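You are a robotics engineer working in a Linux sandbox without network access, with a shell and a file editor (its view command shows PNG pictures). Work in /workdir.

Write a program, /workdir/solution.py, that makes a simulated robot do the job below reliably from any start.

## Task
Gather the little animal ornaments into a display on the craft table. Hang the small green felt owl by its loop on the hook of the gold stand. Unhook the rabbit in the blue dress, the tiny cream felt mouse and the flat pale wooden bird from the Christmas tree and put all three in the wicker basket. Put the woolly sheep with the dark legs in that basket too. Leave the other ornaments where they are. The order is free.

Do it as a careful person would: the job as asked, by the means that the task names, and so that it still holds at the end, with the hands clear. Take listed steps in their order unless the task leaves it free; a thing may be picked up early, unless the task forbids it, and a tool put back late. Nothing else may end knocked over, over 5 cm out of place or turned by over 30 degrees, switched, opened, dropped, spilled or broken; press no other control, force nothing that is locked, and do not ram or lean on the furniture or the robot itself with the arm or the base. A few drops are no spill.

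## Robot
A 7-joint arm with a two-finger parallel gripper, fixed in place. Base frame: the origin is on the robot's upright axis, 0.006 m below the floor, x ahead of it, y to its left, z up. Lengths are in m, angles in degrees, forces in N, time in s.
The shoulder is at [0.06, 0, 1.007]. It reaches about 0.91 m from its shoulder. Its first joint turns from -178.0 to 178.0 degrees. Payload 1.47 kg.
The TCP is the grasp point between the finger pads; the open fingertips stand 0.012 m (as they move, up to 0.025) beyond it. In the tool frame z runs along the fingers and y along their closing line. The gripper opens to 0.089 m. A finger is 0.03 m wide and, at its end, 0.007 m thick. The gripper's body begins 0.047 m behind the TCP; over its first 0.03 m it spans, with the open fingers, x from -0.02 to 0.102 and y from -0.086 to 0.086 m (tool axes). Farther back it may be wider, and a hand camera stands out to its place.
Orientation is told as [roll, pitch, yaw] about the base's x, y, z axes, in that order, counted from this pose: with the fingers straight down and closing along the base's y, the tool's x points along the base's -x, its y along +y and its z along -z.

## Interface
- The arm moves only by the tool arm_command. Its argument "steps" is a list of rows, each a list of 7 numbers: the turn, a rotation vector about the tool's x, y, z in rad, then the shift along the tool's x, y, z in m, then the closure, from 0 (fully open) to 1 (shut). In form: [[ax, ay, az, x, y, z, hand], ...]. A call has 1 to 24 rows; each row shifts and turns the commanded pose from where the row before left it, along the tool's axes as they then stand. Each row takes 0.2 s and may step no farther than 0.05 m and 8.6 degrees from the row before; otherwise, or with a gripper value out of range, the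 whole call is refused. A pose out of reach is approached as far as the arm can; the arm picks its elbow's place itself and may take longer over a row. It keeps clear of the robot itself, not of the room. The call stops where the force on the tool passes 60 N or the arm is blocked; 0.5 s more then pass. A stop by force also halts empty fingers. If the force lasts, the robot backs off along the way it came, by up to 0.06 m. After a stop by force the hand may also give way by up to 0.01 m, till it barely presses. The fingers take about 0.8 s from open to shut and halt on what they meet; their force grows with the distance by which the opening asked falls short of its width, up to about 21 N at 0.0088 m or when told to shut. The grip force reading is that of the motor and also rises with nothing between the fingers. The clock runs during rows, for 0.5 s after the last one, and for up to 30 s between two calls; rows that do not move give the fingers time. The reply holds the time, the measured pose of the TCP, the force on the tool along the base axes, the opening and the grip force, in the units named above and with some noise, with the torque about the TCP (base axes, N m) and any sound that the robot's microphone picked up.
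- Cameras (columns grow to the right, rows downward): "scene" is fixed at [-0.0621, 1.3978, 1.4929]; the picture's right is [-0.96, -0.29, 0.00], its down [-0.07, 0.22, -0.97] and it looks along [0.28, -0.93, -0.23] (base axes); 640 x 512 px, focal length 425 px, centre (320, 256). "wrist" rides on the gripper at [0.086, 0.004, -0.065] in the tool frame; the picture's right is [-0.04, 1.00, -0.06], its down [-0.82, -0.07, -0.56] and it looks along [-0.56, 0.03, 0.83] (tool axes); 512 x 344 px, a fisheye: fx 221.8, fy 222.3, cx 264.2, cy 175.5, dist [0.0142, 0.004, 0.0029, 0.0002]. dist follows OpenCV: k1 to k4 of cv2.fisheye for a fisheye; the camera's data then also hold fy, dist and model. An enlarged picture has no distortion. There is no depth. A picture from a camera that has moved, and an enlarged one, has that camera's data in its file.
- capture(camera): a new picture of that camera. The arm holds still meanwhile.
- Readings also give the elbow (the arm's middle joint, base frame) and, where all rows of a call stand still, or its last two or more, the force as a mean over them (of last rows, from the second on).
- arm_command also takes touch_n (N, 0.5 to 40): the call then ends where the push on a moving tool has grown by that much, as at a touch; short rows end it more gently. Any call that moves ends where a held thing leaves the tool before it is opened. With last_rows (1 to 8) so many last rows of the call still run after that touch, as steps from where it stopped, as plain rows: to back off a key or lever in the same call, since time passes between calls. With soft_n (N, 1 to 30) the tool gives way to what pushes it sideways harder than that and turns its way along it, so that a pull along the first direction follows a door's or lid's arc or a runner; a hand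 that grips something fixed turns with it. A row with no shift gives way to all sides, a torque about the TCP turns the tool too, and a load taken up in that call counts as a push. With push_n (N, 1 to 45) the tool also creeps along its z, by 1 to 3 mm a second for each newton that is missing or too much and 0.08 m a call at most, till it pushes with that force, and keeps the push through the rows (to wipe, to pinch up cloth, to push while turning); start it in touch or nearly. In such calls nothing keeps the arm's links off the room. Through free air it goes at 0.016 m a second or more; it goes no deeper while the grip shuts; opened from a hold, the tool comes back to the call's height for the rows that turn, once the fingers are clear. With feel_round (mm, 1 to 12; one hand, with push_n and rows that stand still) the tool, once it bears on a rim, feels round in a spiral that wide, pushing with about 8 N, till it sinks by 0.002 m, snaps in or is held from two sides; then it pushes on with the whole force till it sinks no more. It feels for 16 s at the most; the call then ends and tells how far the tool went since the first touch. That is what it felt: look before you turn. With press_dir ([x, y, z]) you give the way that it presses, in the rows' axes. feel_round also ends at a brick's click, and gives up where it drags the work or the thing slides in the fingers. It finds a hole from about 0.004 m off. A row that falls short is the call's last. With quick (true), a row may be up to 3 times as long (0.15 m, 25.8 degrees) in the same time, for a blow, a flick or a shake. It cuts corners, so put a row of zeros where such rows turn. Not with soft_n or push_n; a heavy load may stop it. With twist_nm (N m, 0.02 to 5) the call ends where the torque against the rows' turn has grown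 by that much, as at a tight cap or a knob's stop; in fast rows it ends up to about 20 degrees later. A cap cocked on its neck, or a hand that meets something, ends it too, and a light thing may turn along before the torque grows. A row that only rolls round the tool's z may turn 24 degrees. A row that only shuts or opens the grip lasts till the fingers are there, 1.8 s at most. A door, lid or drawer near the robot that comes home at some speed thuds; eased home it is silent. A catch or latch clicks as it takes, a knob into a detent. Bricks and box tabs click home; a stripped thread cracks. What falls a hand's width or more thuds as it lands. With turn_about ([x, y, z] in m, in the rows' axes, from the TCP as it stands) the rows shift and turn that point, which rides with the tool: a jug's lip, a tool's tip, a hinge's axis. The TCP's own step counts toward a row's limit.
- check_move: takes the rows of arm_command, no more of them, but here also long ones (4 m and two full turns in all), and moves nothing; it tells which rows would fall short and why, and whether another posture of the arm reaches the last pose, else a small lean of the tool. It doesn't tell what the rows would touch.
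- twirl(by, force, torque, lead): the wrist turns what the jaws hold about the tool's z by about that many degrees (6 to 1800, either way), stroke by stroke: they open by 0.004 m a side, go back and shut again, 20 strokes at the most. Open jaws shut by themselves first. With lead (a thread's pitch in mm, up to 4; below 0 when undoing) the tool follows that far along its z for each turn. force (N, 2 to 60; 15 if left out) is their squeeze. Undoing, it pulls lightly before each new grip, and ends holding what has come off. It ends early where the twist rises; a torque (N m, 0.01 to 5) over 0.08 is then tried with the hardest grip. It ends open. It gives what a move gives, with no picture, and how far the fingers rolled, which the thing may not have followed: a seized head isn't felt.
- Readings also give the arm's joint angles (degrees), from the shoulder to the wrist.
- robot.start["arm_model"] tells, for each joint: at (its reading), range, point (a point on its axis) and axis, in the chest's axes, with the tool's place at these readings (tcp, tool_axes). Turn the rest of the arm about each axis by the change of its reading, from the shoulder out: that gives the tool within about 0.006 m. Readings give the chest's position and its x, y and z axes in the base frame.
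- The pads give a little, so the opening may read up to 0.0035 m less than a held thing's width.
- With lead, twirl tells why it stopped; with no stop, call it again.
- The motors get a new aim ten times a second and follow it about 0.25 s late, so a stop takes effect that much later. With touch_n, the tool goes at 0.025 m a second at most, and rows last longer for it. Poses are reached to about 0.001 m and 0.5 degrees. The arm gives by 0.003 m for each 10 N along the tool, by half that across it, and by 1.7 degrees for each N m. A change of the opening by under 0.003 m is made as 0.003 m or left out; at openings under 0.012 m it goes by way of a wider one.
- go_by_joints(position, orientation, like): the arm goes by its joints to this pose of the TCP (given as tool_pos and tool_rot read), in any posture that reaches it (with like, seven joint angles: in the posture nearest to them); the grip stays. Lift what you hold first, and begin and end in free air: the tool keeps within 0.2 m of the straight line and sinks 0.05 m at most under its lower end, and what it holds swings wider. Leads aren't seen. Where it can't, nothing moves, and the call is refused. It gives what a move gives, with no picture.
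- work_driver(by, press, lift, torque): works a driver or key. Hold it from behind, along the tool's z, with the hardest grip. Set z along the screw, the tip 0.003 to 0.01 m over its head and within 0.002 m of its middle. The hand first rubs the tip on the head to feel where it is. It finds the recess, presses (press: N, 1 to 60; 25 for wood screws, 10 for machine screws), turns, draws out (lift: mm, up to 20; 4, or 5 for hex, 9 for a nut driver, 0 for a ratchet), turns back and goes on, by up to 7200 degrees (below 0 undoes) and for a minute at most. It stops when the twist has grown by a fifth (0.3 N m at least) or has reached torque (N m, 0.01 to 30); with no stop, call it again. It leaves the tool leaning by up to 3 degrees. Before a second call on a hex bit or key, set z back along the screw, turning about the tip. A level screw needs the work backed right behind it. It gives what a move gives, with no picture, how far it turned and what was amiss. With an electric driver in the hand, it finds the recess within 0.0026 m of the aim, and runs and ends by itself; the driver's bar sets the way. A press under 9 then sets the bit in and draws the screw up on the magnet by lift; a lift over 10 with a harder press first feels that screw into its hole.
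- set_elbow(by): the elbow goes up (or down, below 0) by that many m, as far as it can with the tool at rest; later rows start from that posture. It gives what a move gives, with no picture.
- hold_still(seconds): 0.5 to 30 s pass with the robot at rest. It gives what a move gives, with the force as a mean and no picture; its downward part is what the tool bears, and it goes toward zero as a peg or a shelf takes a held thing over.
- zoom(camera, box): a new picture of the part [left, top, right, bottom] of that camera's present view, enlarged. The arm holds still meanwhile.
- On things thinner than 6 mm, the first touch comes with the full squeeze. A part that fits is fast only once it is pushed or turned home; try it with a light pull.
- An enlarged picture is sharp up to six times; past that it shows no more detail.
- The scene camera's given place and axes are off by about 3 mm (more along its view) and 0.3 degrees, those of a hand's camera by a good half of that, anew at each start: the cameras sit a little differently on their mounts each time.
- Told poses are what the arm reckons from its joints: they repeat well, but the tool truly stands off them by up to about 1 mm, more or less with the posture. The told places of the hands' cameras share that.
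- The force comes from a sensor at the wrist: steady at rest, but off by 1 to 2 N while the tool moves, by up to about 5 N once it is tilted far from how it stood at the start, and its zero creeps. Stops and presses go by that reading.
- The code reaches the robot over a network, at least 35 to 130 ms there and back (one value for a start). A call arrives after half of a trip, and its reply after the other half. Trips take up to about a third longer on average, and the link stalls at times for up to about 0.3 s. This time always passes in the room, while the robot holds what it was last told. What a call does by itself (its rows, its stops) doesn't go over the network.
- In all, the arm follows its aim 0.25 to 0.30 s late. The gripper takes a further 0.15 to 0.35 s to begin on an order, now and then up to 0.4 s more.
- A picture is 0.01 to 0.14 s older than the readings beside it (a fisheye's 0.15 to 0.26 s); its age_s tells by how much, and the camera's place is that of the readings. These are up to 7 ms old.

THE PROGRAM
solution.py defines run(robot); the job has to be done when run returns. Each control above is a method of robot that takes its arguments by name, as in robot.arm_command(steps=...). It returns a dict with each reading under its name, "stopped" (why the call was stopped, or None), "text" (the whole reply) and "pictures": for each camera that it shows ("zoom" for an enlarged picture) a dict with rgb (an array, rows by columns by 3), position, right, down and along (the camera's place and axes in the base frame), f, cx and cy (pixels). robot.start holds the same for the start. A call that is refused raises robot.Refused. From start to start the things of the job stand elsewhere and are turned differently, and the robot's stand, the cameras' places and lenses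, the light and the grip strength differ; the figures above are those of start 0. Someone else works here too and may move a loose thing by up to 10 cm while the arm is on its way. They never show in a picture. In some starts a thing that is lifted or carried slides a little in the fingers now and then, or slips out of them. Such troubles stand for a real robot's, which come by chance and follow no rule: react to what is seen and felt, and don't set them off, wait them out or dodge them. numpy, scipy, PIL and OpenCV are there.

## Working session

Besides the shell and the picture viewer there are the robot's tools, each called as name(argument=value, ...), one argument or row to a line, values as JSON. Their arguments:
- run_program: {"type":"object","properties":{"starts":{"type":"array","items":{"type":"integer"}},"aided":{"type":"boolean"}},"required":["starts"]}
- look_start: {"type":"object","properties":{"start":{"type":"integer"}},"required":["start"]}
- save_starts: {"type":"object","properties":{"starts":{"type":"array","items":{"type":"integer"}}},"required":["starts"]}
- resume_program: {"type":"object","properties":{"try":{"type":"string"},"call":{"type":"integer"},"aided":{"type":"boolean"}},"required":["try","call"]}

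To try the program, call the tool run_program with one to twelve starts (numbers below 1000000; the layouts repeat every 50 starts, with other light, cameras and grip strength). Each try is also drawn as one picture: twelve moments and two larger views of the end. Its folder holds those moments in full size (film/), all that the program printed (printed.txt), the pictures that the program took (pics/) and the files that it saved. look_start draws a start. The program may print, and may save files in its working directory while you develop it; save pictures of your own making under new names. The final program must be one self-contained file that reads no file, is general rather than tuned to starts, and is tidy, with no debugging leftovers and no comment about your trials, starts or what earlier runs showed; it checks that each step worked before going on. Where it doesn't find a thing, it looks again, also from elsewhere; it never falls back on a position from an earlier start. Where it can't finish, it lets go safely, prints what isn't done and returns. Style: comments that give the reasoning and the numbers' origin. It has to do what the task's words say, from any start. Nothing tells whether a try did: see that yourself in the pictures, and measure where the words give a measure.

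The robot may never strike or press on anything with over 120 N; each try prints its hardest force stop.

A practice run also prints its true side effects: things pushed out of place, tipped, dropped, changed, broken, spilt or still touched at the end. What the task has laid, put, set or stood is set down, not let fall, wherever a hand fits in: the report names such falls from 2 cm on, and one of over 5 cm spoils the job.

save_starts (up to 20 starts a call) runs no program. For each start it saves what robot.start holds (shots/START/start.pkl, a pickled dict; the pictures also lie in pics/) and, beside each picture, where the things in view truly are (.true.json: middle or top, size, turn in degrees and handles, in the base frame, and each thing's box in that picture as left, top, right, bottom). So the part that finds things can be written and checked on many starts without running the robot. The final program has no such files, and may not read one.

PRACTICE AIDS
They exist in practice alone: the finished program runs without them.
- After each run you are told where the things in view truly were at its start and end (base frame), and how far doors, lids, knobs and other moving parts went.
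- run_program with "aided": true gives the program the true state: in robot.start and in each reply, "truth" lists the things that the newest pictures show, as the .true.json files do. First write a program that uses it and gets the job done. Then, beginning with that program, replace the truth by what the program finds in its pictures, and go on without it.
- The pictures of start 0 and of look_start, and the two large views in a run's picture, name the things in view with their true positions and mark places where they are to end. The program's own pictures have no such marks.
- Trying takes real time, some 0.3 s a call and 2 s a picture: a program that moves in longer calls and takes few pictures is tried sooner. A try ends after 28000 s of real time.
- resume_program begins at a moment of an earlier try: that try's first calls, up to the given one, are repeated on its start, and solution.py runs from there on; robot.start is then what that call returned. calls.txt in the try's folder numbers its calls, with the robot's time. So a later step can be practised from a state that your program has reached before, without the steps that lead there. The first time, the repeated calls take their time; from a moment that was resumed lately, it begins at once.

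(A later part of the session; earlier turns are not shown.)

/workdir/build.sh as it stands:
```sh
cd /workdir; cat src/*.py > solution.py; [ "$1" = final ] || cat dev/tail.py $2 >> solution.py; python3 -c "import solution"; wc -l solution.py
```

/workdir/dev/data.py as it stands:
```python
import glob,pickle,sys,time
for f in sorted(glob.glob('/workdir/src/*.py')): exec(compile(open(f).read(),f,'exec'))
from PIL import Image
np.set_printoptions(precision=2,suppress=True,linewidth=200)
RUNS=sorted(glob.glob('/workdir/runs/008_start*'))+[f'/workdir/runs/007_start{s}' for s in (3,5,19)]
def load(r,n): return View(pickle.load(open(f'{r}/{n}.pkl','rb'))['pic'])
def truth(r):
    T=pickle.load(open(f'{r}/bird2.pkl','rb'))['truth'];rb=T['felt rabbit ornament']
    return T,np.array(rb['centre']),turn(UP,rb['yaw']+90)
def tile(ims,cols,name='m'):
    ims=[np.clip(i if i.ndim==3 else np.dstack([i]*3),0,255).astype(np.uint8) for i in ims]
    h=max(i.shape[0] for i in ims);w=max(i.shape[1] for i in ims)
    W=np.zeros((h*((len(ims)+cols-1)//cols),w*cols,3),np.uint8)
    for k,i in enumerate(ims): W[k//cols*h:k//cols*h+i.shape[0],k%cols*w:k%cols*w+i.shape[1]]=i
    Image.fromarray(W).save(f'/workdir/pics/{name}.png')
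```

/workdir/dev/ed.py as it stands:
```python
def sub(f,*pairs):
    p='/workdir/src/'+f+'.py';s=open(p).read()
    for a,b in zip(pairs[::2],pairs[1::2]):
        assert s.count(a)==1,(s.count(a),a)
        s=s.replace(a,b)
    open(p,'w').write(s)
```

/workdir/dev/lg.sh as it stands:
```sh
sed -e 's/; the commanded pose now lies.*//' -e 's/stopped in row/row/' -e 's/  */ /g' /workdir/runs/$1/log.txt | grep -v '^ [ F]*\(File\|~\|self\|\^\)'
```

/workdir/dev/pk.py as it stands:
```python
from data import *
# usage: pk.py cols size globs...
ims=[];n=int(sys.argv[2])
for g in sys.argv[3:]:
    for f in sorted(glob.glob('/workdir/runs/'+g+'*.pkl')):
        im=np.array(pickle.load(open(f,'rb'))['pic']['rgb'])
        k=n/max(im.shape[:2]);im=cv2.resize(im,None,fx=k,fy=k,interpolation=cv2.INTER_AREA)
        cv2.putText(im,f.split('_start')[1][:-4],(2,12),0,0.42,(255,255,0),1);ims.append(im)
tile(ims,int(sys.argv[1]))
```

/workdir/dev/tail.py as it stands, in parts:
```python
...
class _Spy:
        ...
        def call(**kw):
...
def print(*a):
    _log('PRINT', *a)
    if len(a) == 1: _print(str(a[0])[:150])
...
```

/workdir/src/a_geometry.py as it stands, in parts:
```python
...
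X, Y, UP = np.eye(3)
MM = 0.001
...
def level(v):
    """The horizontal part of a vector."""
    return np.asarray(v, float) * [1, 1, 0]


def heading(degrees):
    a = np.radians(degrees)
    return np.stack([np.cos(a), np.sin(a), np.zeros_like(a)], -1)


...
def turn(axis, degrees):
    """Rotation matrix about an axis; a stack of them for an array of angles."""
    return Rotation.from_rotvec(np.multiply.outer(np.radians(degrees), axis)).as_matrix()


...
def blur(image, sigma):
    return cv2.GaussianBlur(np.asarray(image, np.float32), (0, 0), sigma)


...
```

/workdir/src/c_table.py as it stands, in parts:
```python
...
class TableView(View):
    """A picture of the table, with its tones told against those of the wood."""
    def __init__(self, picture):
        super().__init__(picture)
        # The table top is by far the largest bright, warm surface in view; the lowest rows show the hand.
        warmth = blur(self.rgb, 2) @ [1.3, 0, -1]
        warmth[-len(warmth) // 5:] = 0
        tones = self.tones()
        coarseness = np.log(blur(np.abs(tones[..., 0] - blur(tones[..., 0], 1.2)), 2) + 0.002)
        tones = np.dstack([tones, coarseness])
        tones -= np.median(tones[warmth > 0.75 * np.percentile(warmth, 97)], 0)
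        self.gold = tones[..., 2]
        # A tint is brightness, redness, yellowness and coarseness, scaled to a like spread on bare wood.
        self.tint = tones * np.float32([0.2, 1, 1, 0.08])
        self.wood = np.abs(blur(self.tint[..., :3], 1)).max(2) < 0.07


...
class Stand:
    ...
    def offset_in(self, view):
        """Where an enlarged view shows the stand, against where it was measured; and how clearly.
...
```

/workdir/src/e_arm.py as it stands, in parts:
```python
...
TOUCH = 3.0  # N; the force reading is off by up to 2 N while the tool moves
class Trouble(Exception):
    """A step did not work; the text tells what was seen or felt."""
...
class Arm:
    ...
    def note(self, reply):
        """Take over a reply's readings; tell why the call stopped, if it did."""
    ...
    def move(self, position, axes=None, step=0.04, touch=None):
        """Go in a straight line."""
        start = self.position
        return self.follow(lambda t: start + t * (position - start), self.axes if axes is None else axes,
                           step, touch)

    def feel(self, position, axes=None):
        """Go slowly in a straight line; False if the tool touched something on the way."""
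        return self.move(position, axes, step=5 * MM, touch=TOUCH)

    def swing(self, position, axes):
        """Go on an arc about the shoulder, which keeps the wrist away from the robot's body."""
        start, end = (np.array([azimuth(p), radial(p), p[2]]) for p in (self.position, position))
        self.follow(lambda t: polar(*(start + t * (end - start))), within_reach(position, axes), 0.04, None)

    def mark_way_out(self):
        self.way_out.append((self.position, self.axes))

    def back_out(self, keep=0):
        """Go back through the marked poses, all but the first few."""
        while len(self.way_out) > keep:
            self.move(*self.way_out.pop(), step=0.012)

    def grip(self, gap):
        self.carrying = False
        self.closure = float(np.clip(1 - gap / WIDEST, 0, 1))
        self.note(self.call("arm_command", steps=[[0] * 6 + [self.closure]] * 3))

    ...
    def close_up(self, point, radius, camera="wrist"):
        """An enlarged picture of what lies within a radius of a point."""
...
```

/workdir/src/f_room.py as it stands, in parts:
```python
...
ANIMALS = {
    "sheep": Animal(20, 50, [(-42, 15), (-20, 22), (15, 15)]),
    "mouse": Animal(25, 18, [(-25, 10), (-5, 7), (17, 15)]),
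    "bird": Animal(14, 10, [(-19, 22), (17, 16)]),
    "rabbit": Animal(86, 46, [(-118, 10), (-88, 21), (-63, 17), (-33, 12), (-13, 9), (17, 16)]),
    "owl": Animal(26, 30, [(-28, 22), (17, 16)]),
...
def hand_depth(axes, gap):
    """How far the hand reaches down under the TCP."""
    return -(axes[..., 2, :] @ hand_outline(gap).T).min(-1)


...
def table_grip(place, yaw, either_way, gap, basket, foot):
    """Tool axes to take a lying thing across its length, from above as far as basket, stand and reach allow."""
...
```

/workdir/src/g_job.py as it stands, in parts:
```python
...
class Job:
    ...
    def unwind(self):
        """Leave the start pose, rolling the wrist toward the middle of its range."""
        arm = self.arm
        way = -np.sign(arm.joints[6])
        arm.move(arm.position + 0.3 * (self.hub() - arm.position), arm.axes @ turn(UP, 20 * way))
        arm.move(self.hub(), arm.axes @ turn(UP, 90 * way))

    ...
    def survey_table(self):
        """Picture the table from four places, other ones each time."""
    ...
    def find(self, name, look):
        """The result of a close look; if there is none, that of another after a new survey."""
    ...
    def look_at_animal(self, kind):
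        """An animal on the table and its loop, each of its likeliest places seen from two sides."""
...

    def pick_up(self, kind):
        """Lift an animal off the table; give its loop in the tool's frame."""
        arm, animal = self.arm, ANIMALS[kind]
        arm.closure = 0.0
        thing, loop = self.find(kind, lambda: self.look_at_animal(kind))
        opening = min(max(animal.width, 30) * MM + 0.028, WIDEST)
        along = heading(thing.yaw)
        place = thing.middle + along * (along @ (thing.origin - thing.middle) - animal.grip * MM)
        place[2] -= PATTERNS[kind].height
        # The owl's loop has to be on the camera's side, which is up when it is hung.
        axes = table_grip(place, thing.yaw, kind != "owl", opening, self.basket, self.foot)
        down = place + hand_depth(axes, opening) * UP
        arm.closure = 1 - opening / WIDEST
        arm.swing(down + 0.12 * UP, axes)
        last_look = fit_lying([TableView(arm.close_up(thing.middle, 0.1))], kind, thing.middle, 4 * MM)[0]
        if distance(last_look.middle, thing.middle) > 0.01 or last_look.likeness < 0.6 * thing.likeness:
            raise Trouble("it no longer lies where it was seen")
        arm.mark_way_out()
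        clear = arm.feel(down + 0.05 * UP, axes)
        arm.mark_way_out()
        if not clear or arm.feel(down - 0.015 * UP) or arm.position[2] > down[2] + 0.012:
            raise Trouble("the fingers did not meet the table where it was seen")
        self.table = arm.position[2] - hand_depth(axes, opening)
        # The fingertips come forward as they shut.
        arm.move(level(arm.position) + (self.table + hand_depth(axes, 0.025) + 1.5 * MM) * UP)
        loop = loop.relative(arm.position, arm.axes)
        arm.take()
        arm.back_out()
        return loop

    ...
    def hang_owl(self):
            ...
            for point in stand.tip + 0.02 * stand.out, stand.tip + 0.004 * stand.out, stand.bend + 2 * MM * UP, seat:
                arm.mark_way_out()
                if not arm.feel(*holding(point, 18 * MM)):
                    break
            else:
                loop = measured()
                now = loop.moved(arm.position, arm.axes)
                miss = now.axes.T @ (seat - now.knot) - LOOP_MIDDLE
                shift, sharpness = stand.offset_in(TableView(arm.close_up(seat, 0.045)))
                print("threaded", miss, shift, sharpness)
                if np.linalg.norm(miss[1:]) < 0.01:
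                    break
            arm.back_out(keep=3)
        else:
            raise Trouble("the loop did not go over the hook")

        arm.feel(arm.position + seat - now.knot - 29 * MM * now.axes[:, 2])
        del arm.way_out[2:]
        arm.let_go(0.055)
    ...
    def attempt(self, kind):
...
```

```bash
cd /workdir/dev && python3 - <<'E'
from ed import *
sub('c_table','''        # The table top is by far the largest bright, warm surface in view; the lowest rows show the hand.
        warmth = blur(self.rgb, 2) @ [1.3, 0, -1]
        warmth[-len(warmth) // 5:] = 0
''','''        # The table top is by far the largest bright, warm surface in view. Warmth is capped, or the
        # gold foot would outshine it; the lowest rows show the hand.
        red, _, blue = np.moveaxis(blur(self.rgb, 2), -1, 0)
        warmth = np.minimum(1.3 * red - blue, 0.55 * red)
        warmth[-len(warmth) // 5:] = 0
''','warmth > 0.75 * np.percentile(warmth, 97)','warmth > 0.7 * np.percentile(warmth, 95)')
sub('g_job','''                shift, sharpness = stand.offset_in(TableView(arm.close_up(seat, 0.045)))
                print("threaded", miss, shift, sharpness)
''','''                shift, match = stand.offset_in(TableView(arm.close_up(seat, 0.045)))
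                print("threaded", miss, shift, match)
                if match < 0.4 or np.linalg.norm(shift) > 0.01:
                    raise Trouble("the hook is no longer where it was seen")
''')
E
cd ..; sh dev/lg.sh 021_start55 | grep -E 'PRINT|look_at_animal:|pick_up:' | grep -B1 PRINT | cut -c1-200
```

```text
29 pick_up:1020 t48 [0.532 0.012 0.909] [ 13 4 -11 122 1 54 93] [ 0. 0. -0.1] 0.0151 27.9
PRINT picked [0.531, -0.006, 0.895] -2.0 85 [0.872, 0.919] gap 0.0151 up [1. 0.011 0.018] normal [ 0.011 -1. -0.01 ]
--
58 pick_up:1020 t97 [0.555 0.126 0.913] [ 11 7 1 120 11 48 -59] [ 0. 0.3 -0.2] 0.0151 28.3
PRINT picked [0.563, 0.144, 0.896] -21.0 83 [0.87, 0.923] gap 0.0151 up [ 0.995 -0.03 0.099] normal [-0.017 -0.991 -0.129]
--
91 pick_up:1020 t154 [0.624 0.155 0.912] [14 25 2 93 -1 62 40] [0.5 0.1 0.1] 0.0112 27.8
PRINT picked [0.64, 0.149, 0.899] 67.0 90 [0.878, 0.92] gap 0.0112 up [ 0.994 -0.074 -0.075] normal [ 0.068 -0.093 0.993]
--
120 pick_up:1020 t207 [0.626 0.084 0.908] [ 0 23 10 97 -4 60 -44] [ 0.2 0.5 -0.7] 0.0151 28.1
PRINT picked [0.635, 0.098, 0.895] 150.0 84 [0.868, 0.921] gap 0.0151 up [ 0.999 0.008 -0.039] normal [-0.002 -0.968 -0.251]
--
153 pick_up:1020 t260 [0.621 0.114 0.909] [ 1 23 12 97 -5 60 34] [ 0.2 0.1 -0.1] 0.0108 28.6
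PRINT picked [0.637, 0.109, 0.896] 77.0 93 [0.872, 0.92] gap 0.0108 up [ 0.993 -0.108 0.046] normal [-0.075 -0.278 0.958]
PRINT scene [-0.006 -0.002 0.003] 0.9654842019081116
--
189 pick_up:1020 t315 [0.576 0.089 0.912] [-10 14 22 110 -6 57 60] [0. 0.2 0. ] 0.0151 27.8
PRINT threaded [ 0.001 -0. 0.001] [-0.001 -0.003 -0. ] 0.8953771591186523
```

```bash
cd /workdir/dev && python3 pk.py 4 400 '021_start55/0[78]*look_at_animal' '021_start55/08*pick_up' '021_start55/09[2-4]*run' '021_start55/1[34]*look_at_animal' '021_start55/14*pick_up' '021_start55/15[4-6]*run' '021_start62/05*look_at_animal' '021_start62/05*pick_up' '021_start62/06*run'
```

```text
(no output)
```

View /workdir/pics/m.png

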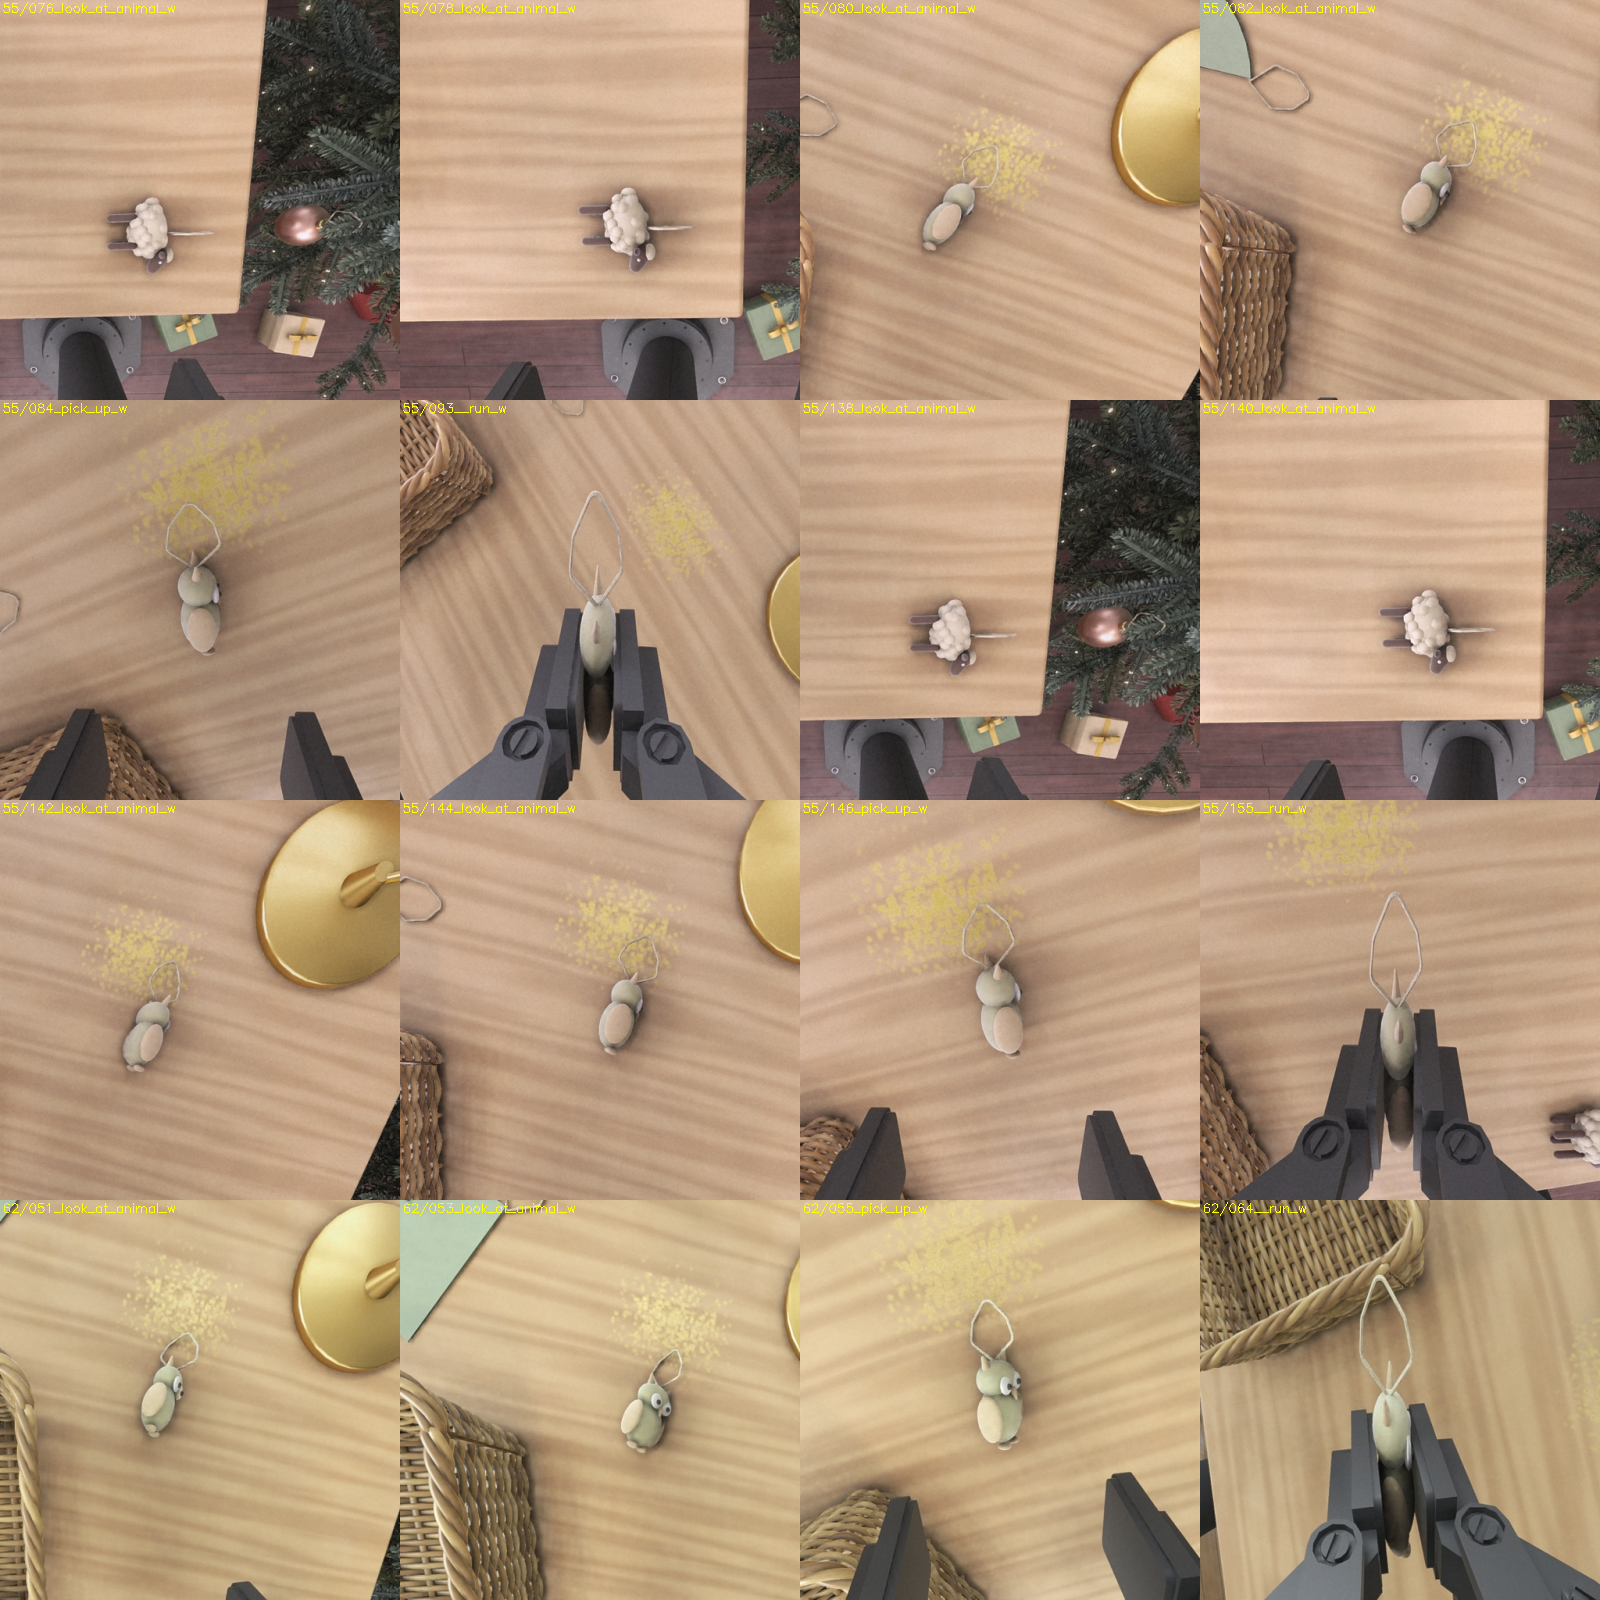

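```bash
cd /workdir/dev && python3 - <<'E'
from ed import *
sub('g_job','''    def pick_up(self, kind):
        """Lift an animal off the table; give its loop in the tool's frame."""
        arm, animal = self.arm, ANIMALS[kind]
        arm.closure = 0.0
        thing, loop = self.find(kind, lambda: self.look_at_animal(kind))
''','''    def roll_over(self, owl):
        """Roll the owl a quarter turn under the shut fingertips, toward the open part of the table."""
        arm, across = self.arm, heading(owl.yaw + 90)
        across *= np.sign(across @ ((self.basket.middle + self.foot.middle) / 2 - owl.middle))
        place = level(owl.middle) - 6 * MM * across + self.table * UP
        axes = table_grip(place, owl.yaw + 90, True, 0, self.basket, self.foot)
        pressed = place + (hand_depth(axes, 0) + 0.022) * UP  # it is 30 mm wide and 24 mm thick
        arm.grip(0)
        arm.swing(pressed + 0.1 * UP, axes)
        arm.mark_way_out()
        arm.feel(pressed, axes)
        arm.move(arm.position + 0.035 * across, step=3 * MM)
        arm.move(arm.position + 0.02 * UP, step=3 * MM)
        arm.back_out()

    def pick_up(self, kind):
        """Lift an animal off the table; give its loop in the tool's frame."""
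        arm, animal = self.arm, ANIMALS[kind]
        for _ in range(4):
            arm.closure = 0.0
            thing, loop = self.find(kind, lambda: self.look_at_animal(kind))
            # Only a loop that stands on edge ends up open to the hook, which comes from the side.
            if kind != "owl" or abs(loop.axes[2, 0]) < 0.6:
                break
            self.roll_over(thing)
        else:
            raise Trouble("it stays on its side")
''')
E
cat > x4.py <<'E'

def _run(robot):
    job = Job(robot); job.unwind(); job.survey_table(); arm = job.arm
    for k in range(3):
        arm.closure = 0.0
        thing, loop = job.find('owl', lambda: job.look_at_animal('owl'))
        print('before', thing.middle, thing.yaw, 'normal', loop.axes[:, 0], loop.seen)
        job.roll_over(thing)
    job.attempt('owl')
E
cd ..; sh build.sh dev dev/x4.py
```

```text
1373 solution.py
```

run_program(
  starts=[55,65],
  aided=true,
)

```text
start 55: the program ran to its end; ended at 147 s after 87 calls; force stops 0; side effects: none; picture: runs/022_start55/film.png
truly, at the start (base frame, m): felt owl ornament middle [0.531, -0.006, 0.78], turned -1.0 degrees; display stand hook top [0.76, 0.032, 1.069], turned 161.0 degrees; wicker basket middle [0.487, 0.367, 0.813], turned -86.0 degrees; felt rabbit ornament middle [0.227, -0.562, 1.596], turned -92.0 degrees; felt mouse ornament middle [0.269, -0.491, 1.524], turned -92.0 degrees; felt sheep ornament middle [0.407, -0.032, 0.779], turned 2.0 degrees
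truly, at the end (base frame, m): felt owl ornament middle [0.764, 0.044, 1.03], turned 95.0 degrees; display stand hook top [0.76, 0.032, 1.069], turned 161.0 degrees; wicker basket middle [0.487, 0.367, 0.813], turned -86.0 degrees; felt rabbit ornament middle [0.227, -0.562, 1.596], turned -92.0 degrees; felt mouse ornament middle [0.269, -0.491, 1.524], turned -92.0 degrees; felt sheep ornament middle [0.407, -0.032, 0.779], turned 2.0 degrees; ornament display stand middle [0.747, -0.003, 0.921], turned 161.0 degrees; mint paper honeycomb ball middle [0.972, 0.163, 0.827], turned 82.0 degrees; small cream paper honeycomb ball middle [0.953, -0.049, 0.808], turned 78.0 degrees; brown paper honeycomb drop middle [0.976, 0.072, 0.801], turned -157.0 degrees; green fold-out ornament cover middle [0.695, 0.373, 0.769], turned to -0.0 degrees (shut 0.0, open 355.0); bauble middle [0.629, -0.341, 1.05], turned -92.0 degrees; shallow card tray middle [0.983, 0.086, 0.789], turned -95.0 degrees
truly, parts that move: right table drawer slides from 0 (shut) to 320 (open) mm: 0 at the start, 0 to 0 on the way, 0 at the end; green fold-out ornament cover turns from 0 (shut) to 355 (open) degrees: -0 at the start, -0 to -0 on the way, -0 at the end

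start 65: the program ran to its end; ended at 146 s after 87 calls; force stops 0; side effects: none; picture: runs/022_start65/film.png
truly, at the start (base frame, m): felt owl ornament middle [0.434, 0.316, 0.765], turned 45.0 degrees; display stand hook top [0.553, 0.463, 1.054], turned -117.0 degrees; wooden bird ornament middle [0.568, -0.226, 1.382], turned -45.0 degrees; wicker basket middle [0.152, 0.501, 0.799], turned 50.0 degrees; felt rabbit ornament middle [0.626, -0.288, 1.581], turned -45.0 degrees; felt mouse ornament middle [0.603, -0.209, 1.509], turned -45.0 degrees; felt sheep ornament middle [0.366, 0.208, 0.764], turned 47.0 degrees; large lace bow middle [0.477, -0.328, 1.118], turned -45.0 degrees; teal paper honeycomb ball middle [0.732, -0.006, 1.294], turned -45.0 degrees; large ribbon bow middle [0.5, -0.407, 1.23], turned -45.0 degrees; pink paper honeycomb drop middle [0.537, -0.4, 1.055], turned -45.0 degrees; knitted skate ornament middle [0.564, -0.456, 1.317], turned -45.0 degrees; mint bauble middle [0.689, -0.169, 1.576], turned -45.0 degrees; bauble middle [0.744, 0.156, 1.035], turned -45.0 degrees; large bead garland middle [0.692, -0.42, 1.214]
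truly, at the end (base frame, m): felt owl ornament middle [0.548, 0.461, 1.014], turned 178.0 degrees; display stand hook top [0.548, 0.461, 1.054], turned -113.0 degrees; wooden bird ornament middle [0.568, -0.226, 1.382], turned -45.0 degrees; wicker basket middle [0.152, 0.501, 0.799], turned 50.0 degrees; felt rabbit ornament middle [0.626, -0.288, 1.581], turned -45.0 degrees; felt mouse ornament middle [0.603, -0.209, 1.509], turned -45.0 degrees; felt sheep ornament middle [0.366, 0.208, 0.764], turned 47.0 degrees; ornament display stand middle [0.582, 0.446, 0.906], turned -113.0 degrees; bauble middle [0.744, 0.156, 1.035], turned -45.0 degrees; mint paper honeycomb ball middle [0.554, 0.693, 0.812], turned 151.0 degrees; brown paper honeycomb drop middle [0.641, 0.664, 0.786], turned -88.0 degrees; small cream paper honeycomb ball middle [0.746, 0.6, 0.793], turned 147.0 degrees; bauble middle [0.741, 0.207, 0.775], turned -45.0 degrees; shallow card tray middle [0.63, 0.677, 0.774], turned -26.0 degrees; small green paper honeycomb ball middle [0.864, 0.238, 0.893], turned -45.0 degrees
truly, parts that move: green fold-out ornament cover turns from 0 (shut) to 355 (open) degrees: -0 at the start, -0 to -0 on the way, -0 at the end
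```

```bash
cd /workdir; for s in 55 65; do sh dev/lg.sh 022_start$s | grep -E 'PRINT|roll_over|FIT Loop' | cut -c1-170; done; sh dev/lg.sh 022_start65 | tail -42 | cut -c1-200
```

```text
 FIT Loop lying_loop knot=[ 0.532 -0.014 0.783] seen=[0.555 0.734]
 FIT Loop lying_loop knot=[0.534 0.037 0.776] seen=[0.228 0.046]
PRINT before [0.533 0.012 0.783] 267.41854647219213 normal [ 0.998 -0.06 -0.001] [0.555 0.734]
21 roll_over:1002 t33 [ 0.473 -0.027 0.922] [ 32 -22 -37 149 -21 33 10] [ 0.3 0.3 -0.5] 0.0 18.1
22 roll_over:1003 t34 [0.528 0.013 0.915] [ 41 4 -40 122 3 54 2] [-0.1 0.2 0.2] 0.0 17.8
23 roll_over:1005 t39 [0.527 0.012 0.815] [ 39 16 -38 128 16 40 -8] [0.1 0.1 0. ] 0.0 18.2
24 roll_over:1006 t42 [0.563 0.011 0.815] [ 35 23 -36 120 19 43 -10] [ 0. 0. -0.2] 0.0 18.2
25 roll_over:1007 t44 [0.562 0.011 0.835] [ 36 20 -37 119 17 46 -8] [ 0.2 -0.1 0.2] 0.0 17.6
26 roll_over:1008 t46 [0.528 0.013 0.915] [ 41 4 -40 122 3 55 2] [ 0.1 -0.2 0.1] 0.0 17.8
 FIT Loop lying_loop knot=[ 0.532 -0.014 0.788] seen=[0.625 0.731]
 FIT Loop lying_loop knot=[0.525 0.036 0.773] seen=[0.165 0.115]
PRINT before [0.533 0.012 0.783] 266.2483632785279 normal [ 0.998 -0.063 0.011] [0.625 0.731]
31 roll_over:1002 t54 [ 0.472 -0.028 0.921] [ 36 -24 -41 149 -25 34 12] [ 0.3 0.1 -0.5] 0.0 22.6
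32 roll_over:1003 t55 [0.527 0.013 0.916] [ 47 4 -46 122 4 55 2] [ 0.3 -0.1 -0.1] 0.0 23.2
33 roll_over:1005 t60 [0.528 0.013 0.814] [ 44 18 -43 128 19 41 -8] [0. 0.1 0.1] 0.0 23.0
34 roll_over:1006 t63 [0.562 0.01 0.815] [ 40 24 -40 120 22 44 -11] [ 0.1 0. -0.2] 0.0 22.4
35 roll_over:1007 t65 [0.561 0.011 0.835] [ 41 21 -42 119 20 46 -9] [0.2 0.1 0. ] 0.0 23.0
36 roll_over:1008 t68 [0.527 0.012 0.915] [ 47 4 -46 122 4 55 2] [0. 0.1 0. ] 0.0 22.8
 FIT Loop lying_loop knot=[ 0.532 -0.014 0.788] seen=[0.335 0.702]
 FIT Loop lying_loop knot=[0.533 0.038 0.776] seen=[0.215 0.045]
PRINT before [0.533 0.012 0.782] 265.98175278899544 normal [ 0.997 -0.068 -0.046] [0.335 0.702]
41 roll_over:1002 t75 [ 0.473 -0.027 0.92 ] [ 42 -26 -47 148 -30 35 16] [ 0.4 0.1 -0.5] 0.0 20.5
42 roll_over:1003 t77 [0.527 0.011 0.916] [ 57 5 -57 122 6 55 1] [0. 0. 0.] 0.0 20.5
43 roll_over:1005 t82 [0.527 0.012 0.814] [ 50 20 -49 128 23 42 -11] [0. 0.1 0. ] 0.0 21.3
44 roll_over:1006 t85 [0.562 0.009 0.815] [ 44 26 -46 119 26 45 -13] [ 0. 0. -0.1] 0.0 20.3
45 roll_over:1007 t87 [0.562 0.009 0.835] [ 46 23 -47 119 24 47 -12] [-0.2 0.1 0. ] 0.0 20.9
46 roll_over:1008 t89 [0.527 0.012 0.916] [ 57 5 -57 122 5 55 1] [ 0. 0.3 -0.1] 0.0 20.3
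PRINT scene [-0.006 -0.002 0.002] 0.9593084454536438
 FIT Loop lying_loop knot=[ 0.531 -0.015 0.788] seen=[0.66 0.72]
 FIT Loop lying_loop knot=[0.526 0.035 0.776] seen=[0.178 0.083]
 FIT Loop measured knot=[0.787 0.085 1.056] seen=[0.814 0.861]
 FIT Loop measured knot=[0.765 0.044 1.048] seen=[0.85 0.738]
PRINT threaded [-0. 0.001 0.002] [-0.001 -0.003 -0.001] 0.8908502459526062
 FIT Loop hang_owl knot=[0.767 0.044 1.036] seen=[0.566 0.732]
 FIT Loop lying_loop knot=[0.44 0.312 0.776] seen=[0.638 0.677]
 FIT Loop lying_loop knot=[0.404 0.35 0.76 ] seen=[0.231 0.037]
PRINT before [0.421 0.332 0.77 ] 313.64764464061875 normal [0.736 0.677 0.026] [0.638 0.677]
21 roll_over:1002 t35 [0.397 0.253 0.89 ] [ 37 -13 -1 150 4 24 -10] [ 0.1 -0.1 -0.2] 0.0 19.2
22 roll_over:1003 t36 [0.417 0.328 0.892] [ 39 8 4 121 0 52 -1] [ 0.3 0. -0.3] 0.0 19.5
23 roll_over:1005 t41 [0.417 0.328 0.797] [ 39 18 4 125 -2 37 0] [ 0.3 0.1 -0.2] 0.0 19.6 row 21: TOUCH
24 roll_over:1006 t44 [0.442 0.352 0.797] [ 39 23 4 117 -2 40 0] [ 0.3 -0.2 -0.4] 0.0 19.6
25 roll_over:1007 t46 [0.442 0.352 0.818] [ 39 21 4 116 -2 43 0] [ 0. -0.6 -0.2] 0.0 19.0
26 roll_over:1008 t48 [0.416 0.328 0.891] [ 38 8 5 121 -1 52 0] [ 0.5 -0.8 -0.3] 0.0 19.1
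 FIT Loop lying_loop knot=[0.437 0.31 0.768] seen=[0.613 0.683]
 FIT Loop lying_loop knot=[0.399 0.344 0.762] seen=[0.221 0.06 ]
PRINT before [0.419 0.329 0.769] 311.6651261488155 normal [0.699 0.667 0.256] [0.613 0.683]
31 roll_over:1002 t55 [0.397 0.254 0.891] [ 39 -13 -2 150 4 25 -10] [-0.2 0.1 -0.3] 0.0 13.7
32 roll_over:1003 t56 [0.415 0.325 0.891] [ 40 7 3 121 -1 51 1] [ 0.4 -0.2 0.1] 0.0 13.9
33 roll_over:1005 t61 [0.416 0.326 0.797] [ 40 18 3 126 -2 37 2] [0.2 0. 0.2] 0.0 14.0 row 20: TOUCH
34 roll_over:1006 t64 [0.441 0.349 0.797] [ 40 23 3 117 -2 40 2] [ 0. 0.1 -0.3] 0.0 13.8
35 roll_over:1007 t66 [0.441 0.349 0.818] [ 40 20 3 117 -2 43 2] [ 0.3 -0.1 -0.2] 0.0 13.8
36 roll_over:1008 t68 [0.416 0.325 0.891] [ 38 7 4 121 0 52 1] [ 0.1 -0.3 -0.3] 0.0 14.2
 FIT Loop lying_loop knot=[0.439 0.316 0.769] seen=[0.531 0.58 ]
 FIT Loop lying_loop knot=[0.401 0.341 0.774] seen=[0.104 0.179]
PRINT before [0.422 0.334 0.769] 313.7514112690101 normal [ 0.7 0.67 -0.248] [0.531 0.58 ]
41 roll_over:1002 t76 [0.398 0.254 0.892] [ 39 -13 -3 150 3 25 -9] [ 0.3 -0.1 -0.3] 0.0 20.3
42 roll_over:1003 t77 [0.418 0.33 0.891] [ 41 8 2 120 0 52 -1] [ 0.1 0.1 -0.1] 0.0 18.9
43 roll_over:1005 t82 [0.418 0.33 0.798] [ 40 18 2 124 -1 38 -1] [ 0.3 0.1 -0.1] 0.0 19.5 row 21: TOUCH
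44 roll_over:1006 t85 [0.443 0.353 0.798] [ 41 23 2 116 -1 40 0] [0.4 0. 0.1] 0.0 19.9
45 roll_over:1007 t87 [0.443 0.354 0.819] [ 40 21 2 116 -1 43 0] [ 0.6 -0.3 0. ] 0.0 19.9
46 roll_over:1008 t89 [0.418 0.329 0.891] [ 40 8 3 120 -1 52 -1] [ 0. -0.4 -0.2] 0.0 19.8
PRINT scene [ 0.002 0.001 -0.002] 0.6963379383087158
 FIT Loop lying_loop knot=[0.435 0.311 0.771] seen=[0.644 0.667]
 FIT Loop lying_loop knot=[0.402 0.349 0.764] seen=[0.246 0.052]
 FIT Loop measured knot=[0.501 0.506 1.053] seen=[0.657 0.978]
 FIT Loop measured knot=[0.545 0.469 1.031] seen=[0.435 0.848]
PRINT threaded [0.002 0.001 0.004] [ 0.002 -0.001 -0. ] 0.8598307967185974
 FIT Loop hang_owl knot=[0.547 0.463 1.021] seen=[0.659 0.753]
47 look_at_stand:987 t92 [0.459 0.278 1.099] [ 43 -28 -8 145 14 14 -22] [ 0.3 -0.1 -0.1] 0.0 19.5
49 look_at_stand:987 t93 [0.4 0.348 1.148] [ 24 -32 21 138 3 22 10] [-0.1 0.3 -0.4] 0.0 19.5
51 look_at_stand:987 t94 [0.342 0.417 1.098] [ 8 -33 48 137 -6 23 40] [-0.1 0.1 0.2] 0.0 20.5
 FIT Stand score=0.94 foot=[0.591 0.445 0.754] yaw=153.54 out=[-0.895 0.446 0. ] tip=[0.523 0.479 1.06 ] bend=[0.532 0.475 1.052]
PRINT scene [ 0.002 0.001 -0.002] 0.6963379383087158
 FIT Lying owl/4 likeness=0.78 middle=[0.417 0.33 0.772] yaw=313.95 origin=[0.434 0.312 0.772]
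 FIT Lying owl/4 likeness=0.71 middle=[0.361 0.22 0.77 ] yaw=43.65 origin=[0.38 0.237 0.77 ]
54 look_at_animal:954 t98 [0.322 0.334 0.892] [ 28 -14 26 150 6 25 6] [ 0.3 0. -0.1] 0.0888 0.0
56 look_at_animal:954 t100 [0.398 0.253 0.891] [ 24 -13 13 150 11 25 -15] [ 0.1 -0.1 -0.2] 0.0888 0.1
 FIT Lying owl/2 likeness=0.77 middle=[0.418 0.33 0.77 ] yaw=312.86 origin=[0.435 0.312 0.77 ]
 FIT Lying owl/2 likeness=0.53 middle=[0.364 0.225 0.772] yaw=213.7 origin=[0.343 0.21 0.772]
 FIT Lying fit:sheep/2 likeness=0.56 middle=[0.419 0.334 0.77 ] yaw=213.74 origin=[0.401 0.325 0.77 ]
 FIT Lying fit:owl/2 likeness=0.77 middle=[0.418 0.33 0.771] yaw=311.73 origin=[0.435 0.311 0.771]
 FIT Loop lying_loop knot=[0.435 0.311 0.771] seen=[0.644 0.667]
 FIT Loop lying_loop knot=[0.402 0.349 0.764] seen=[0.246 0.052]
58 pick_up:1030 t104 [0.417 0.332 0.898] [ 19 8 25 120 -5 53 94] [-0.1 -0.3 0. ] 0.0579 0.1
 FIT Lying fit:owl/1 likeness=0.74 middle=[0.423 0.325 0.771] yaw=314.49 origin=[0.441 0.307 0.771]
60 pick_up:1035 t108 [0.418 0.331 0.827] [ 20 16 23 124 -9 42 97] [0.1 0. 0. ] 0.0579 0.1
61 pick_up:1037 t111 [0.418 0.331 0.772] [ 22 23 20 124 -14 35 100] [ 0.1 -0.2 0.9] 0.0579 0.1 row 13: TOUCH
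62 pick_up:1041 t112 [0.418 0.331 0.778] [ 22 22 20 124 -13 35 100] [ 0.2 0. -0.5] 0.0579 0.1
63 take:714 t114 [0.418 0.331 0.778] [ 22 22 20 124 -13 35 100] [ 0. -0.3 0.3] 0.0156 26.3
64 take:715 t115 [0.418 0.331 0.778] [ 22 22 20 124 -13 35 100] [ 0.2 -0.1 0.2] 0.0156 25.6
65 pick_up:1044 t116 [0.418 0.331 0.827] [ 21 16 23 123 -9 42 97] [-0.1 0. -0.5] 0.0156 25.9
66 pick_up:1044 t118 [0.417 0.332 0.898] [ 20 8 24 120 -4 52 94] [ 0.1 -0.2 -0.6] 0.0156 26.0
67 hang_owl:1211 t121 [0.374 0.325 0.911] [ 21 -6 25 136 4 40 -4] [ 0.3 0.2 -0.6] 0.0153 25.7
68 straighten:731 t123 [0.375 0.325 0.91 ] [ 39 -6 7 136 1 40 -1] [ 0.3 -0.1 -0.9] 0.0153 25.7
69 hang_owl:1214 t126 [0.408 0.36 1.018] [ 47 17 -1 156 0 -83 0] [ 0.5 -0.1 -0.5] 0.0153 25.9
70 hang_owl:1216 t126 [0.443 0.426 1.019] [ 49 21 -2 143 -2 -71 2] [ 0.8 -0.3 -0.3] 0.0153 25.9
71 hang_owl:1218 t130 [0.494 0.485 1.018] [ 49 30 -2 126 -2 -63 2] [ 0.4 -0.3 -0.2] 0.0153 26.0
 FIT Loop measured knot=[0.501 0.506 1.053] seen=[0.657 0.978]
74 hang_owl:1225 t133 [0.499 0.465 1.007] [ 41 28 -3 128 -20 -61 9] [ 0.6 0.3 -0.2] 0.0153 26.0
75 hang_owl:1225 t134 [0.514 0.458 1.008] [ 39 29 -3 126 -22 -61 11] [ 0.7 0. -0.1] 0.0153 25.8
76 hang_owl:1225 t136 [0.526 0.452 1.002] [ 38 31 -4 124 -24 -62 11] [ 0.5 -0.3 -0.3] 0.0153 25.7
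77 hang_owl:1225 t137 [0.538 0.447 0.999] [ 36 32 -4 122 -26 -61 13] [ 0.3 -0.1 -0.1] 0.0153 25.5
 FIT Loop measured knot=[0.545 0.469 1.031] seen=[0.435 0.848]
PRINT threaded [0.002 0.001 0.004] [ 0.002 -0.001 -0. ] 0.8598307967185974
81 hang_owl:1241 t139 [0.537 0.447 0.996] [ 36 32 -4 122 -26 -62 12] [ 0.4 -0.2 0. ] 0.0156 25.8 row 2: TOUCH
82 hang_owl:1243 t140 [0.537 0.447 0.996] [ 36 32 -4 122 -26 -62 12] [ 0.3 -0.1 -0.1] 0.0291 1.2
83 hang_owl:1243 t142 [0.537 0.447 0.996] [ 36 32 -4 122 -26 -61 13] [ 0.2 -0.4 -0.1] 0.042 0.0
84 hang_owl:1243 t144 [0.537 0.447 0.996] [ 36 32 -4 122 -26 -61 13] [ 0.3 -0.5 0.1] 0.0552 0.0
85 hang_owl:1244 t146 [0.482 0.364 1.007] [ 33 20 -6 142 -32 -69 11] [0.3 0. 0. ] 0.0552 0.0
 FIT Loop hang_owl knot=[0.547 0.463 1.021] seen=[0.659 0.753]
```

```bash
cd /workdir/dev && python3 - <<'E'
from ed import *
sub('e_arm','''    def swing(self, position, axes):''','''    def stroke(self, shift):
        """Go slowly sideways, with the fingertips kept lightly on what they touch."""
        row = [0, 0, 0, *(self.axes.T @ shift / 24).tolist(), self.closure]
        self.note(self.call("arm_command", steps=[row] * 24, push_n=TOUCH))

    def swing(self, position, axes):''')
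sub('g_job','''(hand_depth(axes, 0) + 0.022) * UP  # it is 30 mm wide and 24 mm thick''','''(hand_depth(axes, 0) + 0.015) * UP  # half as high as the owl''',
'''arm.move(arm.position + 0.035 * across, step=3 * MM)''','''arm.stroke(0.035 * across)''')
E
python3 - <<'E'
import pickle,glob
for f in sorted(glob.glob('/workdir/runs/022_start65/0[5-9]*.pkl')):
    T=pickle.load(open(f,'rb'))['truth'];h=T['display stand hook'];o=T['felt owl ornament']
    print(f[26:],h['centre'],h['yaw'],o['centre'],o['yaw'],o.get('tilt'))
E
python3 pk.py 4 400 '022_start65/07' '022_start65/08'; cd ..; sh build.sh dev dev/x4.py
```

```text
1378 solution.pyTraceback (most recent call last):
  File "<stdin>", line 4, in <module>
KeyError: 'centre'
```

View /workdir/pics/m.png

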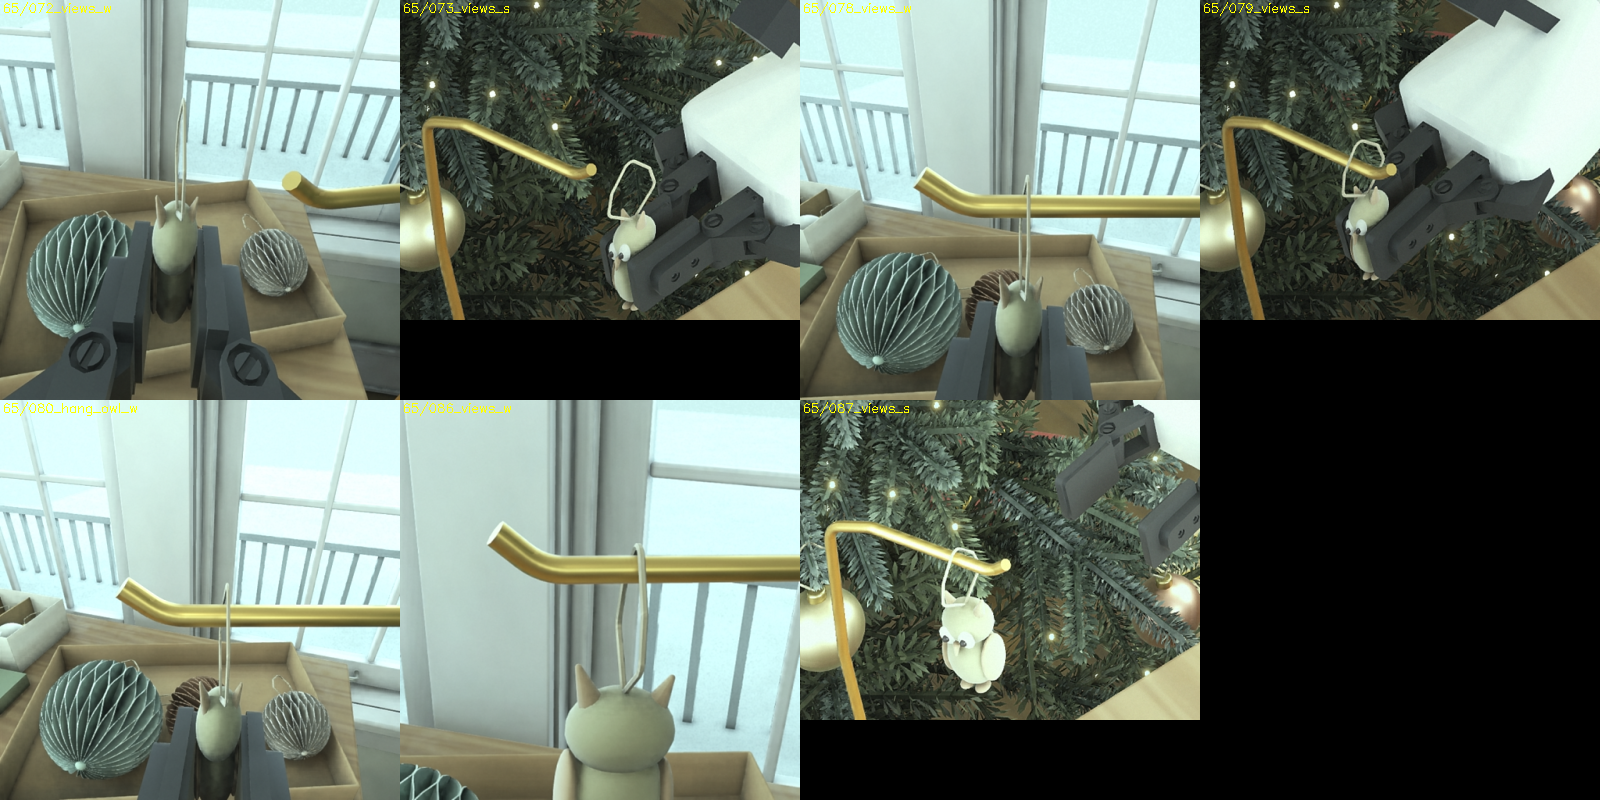

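```bash
cd /workdir; for r in $(ls runs | grep -E '^0(1[5-9]|2)'); do [ -f runs/$r/log.txt ] && { sh dev/lg.sh $r | grep -A1 -B2 'PRINT threaded' | cut -c1-150 | sed "s/^/$r /"; }; done; python3 - <<'E'
import pickle,glob
for f in sorted(glob.glob('/workdir/runs/022_start65/0[7-9]*.pkl')):
    T=pickle.load(open(f,'rb'))['truth'];h=T['display stand hook'];o=T['felt owl ornament']
    print(f[26:],h.get('top'),h['yaw'],o['centre'],o['yaw'],o.get('tilt'))
E
```

```text
019_start2 186 hang_owl:1193 t332 [0.487 0.496 1.017] [ 77 37 -21 120 30 -64 -1] [-0.7 -0.2 -0.6] 0.0155
019_start2  FIT Loop measured knot=[0.496 0.507 1.048] seen=[0.493 0.92 ]
019_start2 PRINT threaded [-0.001 0.001 0.002] [ 0.002 -0.003 -0. ] 0.925906240940094
019_start2 190 hang_owl:1207 t334 [0.487 0.496 1.012] [ 77 38 -21 120 29 -64 0] [-0.7 -0.2 -0.4] 0.0155 row 3: TOUCH
019_start53 192 hang_owl:1193 t352 [0.702 0.059 1.014] [ 12 31 -17 126 -19 -65 16] [ 1.4 -3.5 1.2] 0.0147
019_start53  FIT Loop measured knot=[0.717 0.066 1.038] seen=[0.754 0.863]
019_start53 PRINT threaded [0.001 0. 0.002] [ 0.002 -0.003 0.002] 0.821725606918335
019_start53 196 hang_owl:1207 t355 [0.701 0.061 1.004] [ 12 32 -16 126 -19 -66 16] [ 2.2 -3.3 2.3] 0.0147
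019_start64 186 hang_owl:1193 t346 [0.792 0.025 1.006] [ 23 45 -15 102 32 -52 -8] [ 0.7 -0.5 -0.6] 0.0177
019_start64  FIT Loop measured knot=[0.807 0.023 1.031] seen=[0.639 0.912]
019_start64 PRINT threaded [0.003 0. 0.003] [-0. -0.002 0. ] 0.842231035232544
019_start64 190 hang_owl:1207 t349 [0.793 0.028 0.998] [ 23 46 -15 101 32 -52 -8] [ 0.7 -0.3 0.6] 0.0177
021_start55 200 hang_owl:1201 t333 [0.749 0.045 1.026] [ 15 39 4 106 43 -61 -25] [-0.4 0.1 -2. ] 0.0151 27.6
021_start55  FIT Loop measured knot=[0.764 0.041 1.048] seen=[0.781 0.758]
021_start55 PRINT threaded [ 0.001 -0. 0.001] [-0.001 -0.003 -0. ] 0.8953771591186523
021_start55 204 hang_owl:1215 t335 [0.75 0.046 1.015] [ 15 40 4 106 42 -62 -24] [-0.2 -0.1 -1.9] 0.0151 27.8
022_start55 77 hang_owl:1225 t137 [0.75 0.046 1.026] [ 11 37 6 109 36 -60 -22] [-0.4 0.2 -1.9] 0.0151 28.1
022_start55  FIT Loop measured knot=[0.765 0.044 1.048] seen=[0.85 0.738]
022_start55 PRINT threaded [-0. 0.001 0.002] [-0.001 -0.003 -0.001] 0.8908502459526062
022_start55 81 hang_owl:1241 t140 [0.75 0.046 1.016] [ 11 38 6 109 35 -61 -22] [-0.3 -0.1 -1.9] 0.0151 28.1
022_start65 77 hang_owl:1225 t137 [0.538 0.447 0.999] [ 36 32 -4 122 -26 -61 13] [ 0.3 -0.1 -0.1] 0.0153 25.5
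022_start65  FIT Loop measured knot=[0.545 0.469 1.031] seen=[0.435 0.848]
022_start65 PRINT threaded [0.002 0.001 0.004] [ 0.002 -0.001 -0. ] 0.8598307967185974
022_start65 81 hang_owl:1241 t139 [0.537 0.447 0.996] [ 36 32 -4 122 -26 -62 12] [ 0.4 -0.2 0. ] 0.0156 25.8 row 2: TOUCH
072_views_w.pkl [0.553, 0.463, 1.054] -117.0 [0.503, 0.496, 1.039] 171.0 3
073_views_s.pkl [0.553, 0.463, 1.054] -117.0 [0.503, 0.496, 1.039] 171.0 3
078_views_w.pkl [0.553, 0.463, 1.054] -117.0 [0.547, 0.46, 1.019] 178.0 1
079_views_s.pkl [0.553, 0.463, 1.054] -117.0 [0.547, 0.46, 1.02] 178.0 1
080_hang_owl_w.pkl [0.553, 0.463, 1.054] -117.0 [0.547, 0.46, 1.02] 178.0 1
086_views_w.pkl [0.548, 0.461, 1.054] -113.0 [0.548, 0.461, 1.014] 178.0 2
087_views_s.pkl [0.548, 0.461, 1.054] -113.0 [0.548, 0.461, 1.014] 178.0 2
```

```bash
cd /workdir/dev; cat > t_thread.py <<'E'
from data import *
for r in sorted(glob.glob('/workdir/runs/'+sys.argv[1])):
    fs=sorted(glob.glob(r+'/*_views_w.pkl'))
    if len(fs)<3: continue
    a,b=[pickle.load(open(f,'rb'))['truth'] for f in fs[-2:]]
    if 'felt owl ornament' not in a: continue
    o,p=a['felt owl ornament'],b['felt owl ornament'];h,k=a['display stand hook'],b['display stand hook']
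    R=turn(UP,h['yaw']-90)
    print(r[14:],'threaded',1000*(np.array(o['centre'])-h['top'])@R,o['tilt'],'hung',1000*(np.array(p['centre'])-k['top'])@R,'hook moved',1000*(np.array(k['top'])-h['top']),k['yaw']-h['yaw'])
E
python3 t_thread.py '0[12]*'
```

```text
019_start2 threaded [ 12.06  -0.75 -33.  ] 5 hung [ 10.76   1.07 -39.  ] hook moved [0. 0. 0.] 1.0
019_start53 threaded [  8.92   0.71 -28.  ] 3 hung [ 10.77  -0.04 -39.  ] hook moved [0. 0. 0.] 0.0
019_start64 threaded [  6.61  -1.11 -31.  ] 4 hung [  9.48  -0.24 -39.  ] hook moved [0. 0. 0.] 0.0
021_start55 threaded [  9.16   1.04 -26.  ] 3 hung [  9.81  -0.85 -40.  ] hook moved [0. 0. 0.] 0.0
022_start55 threaded [ 11.7  -0.2 -26. ] 2 hung [ 12.65   0.12 -39.  ] hook moved [0. 0. 0.] 0.0
022_start65 threaded [  3.98   5.4  -35.  ] 1 hung [  0.   0. -40.] hook moved [-5. -2.  0.] 4.0
```

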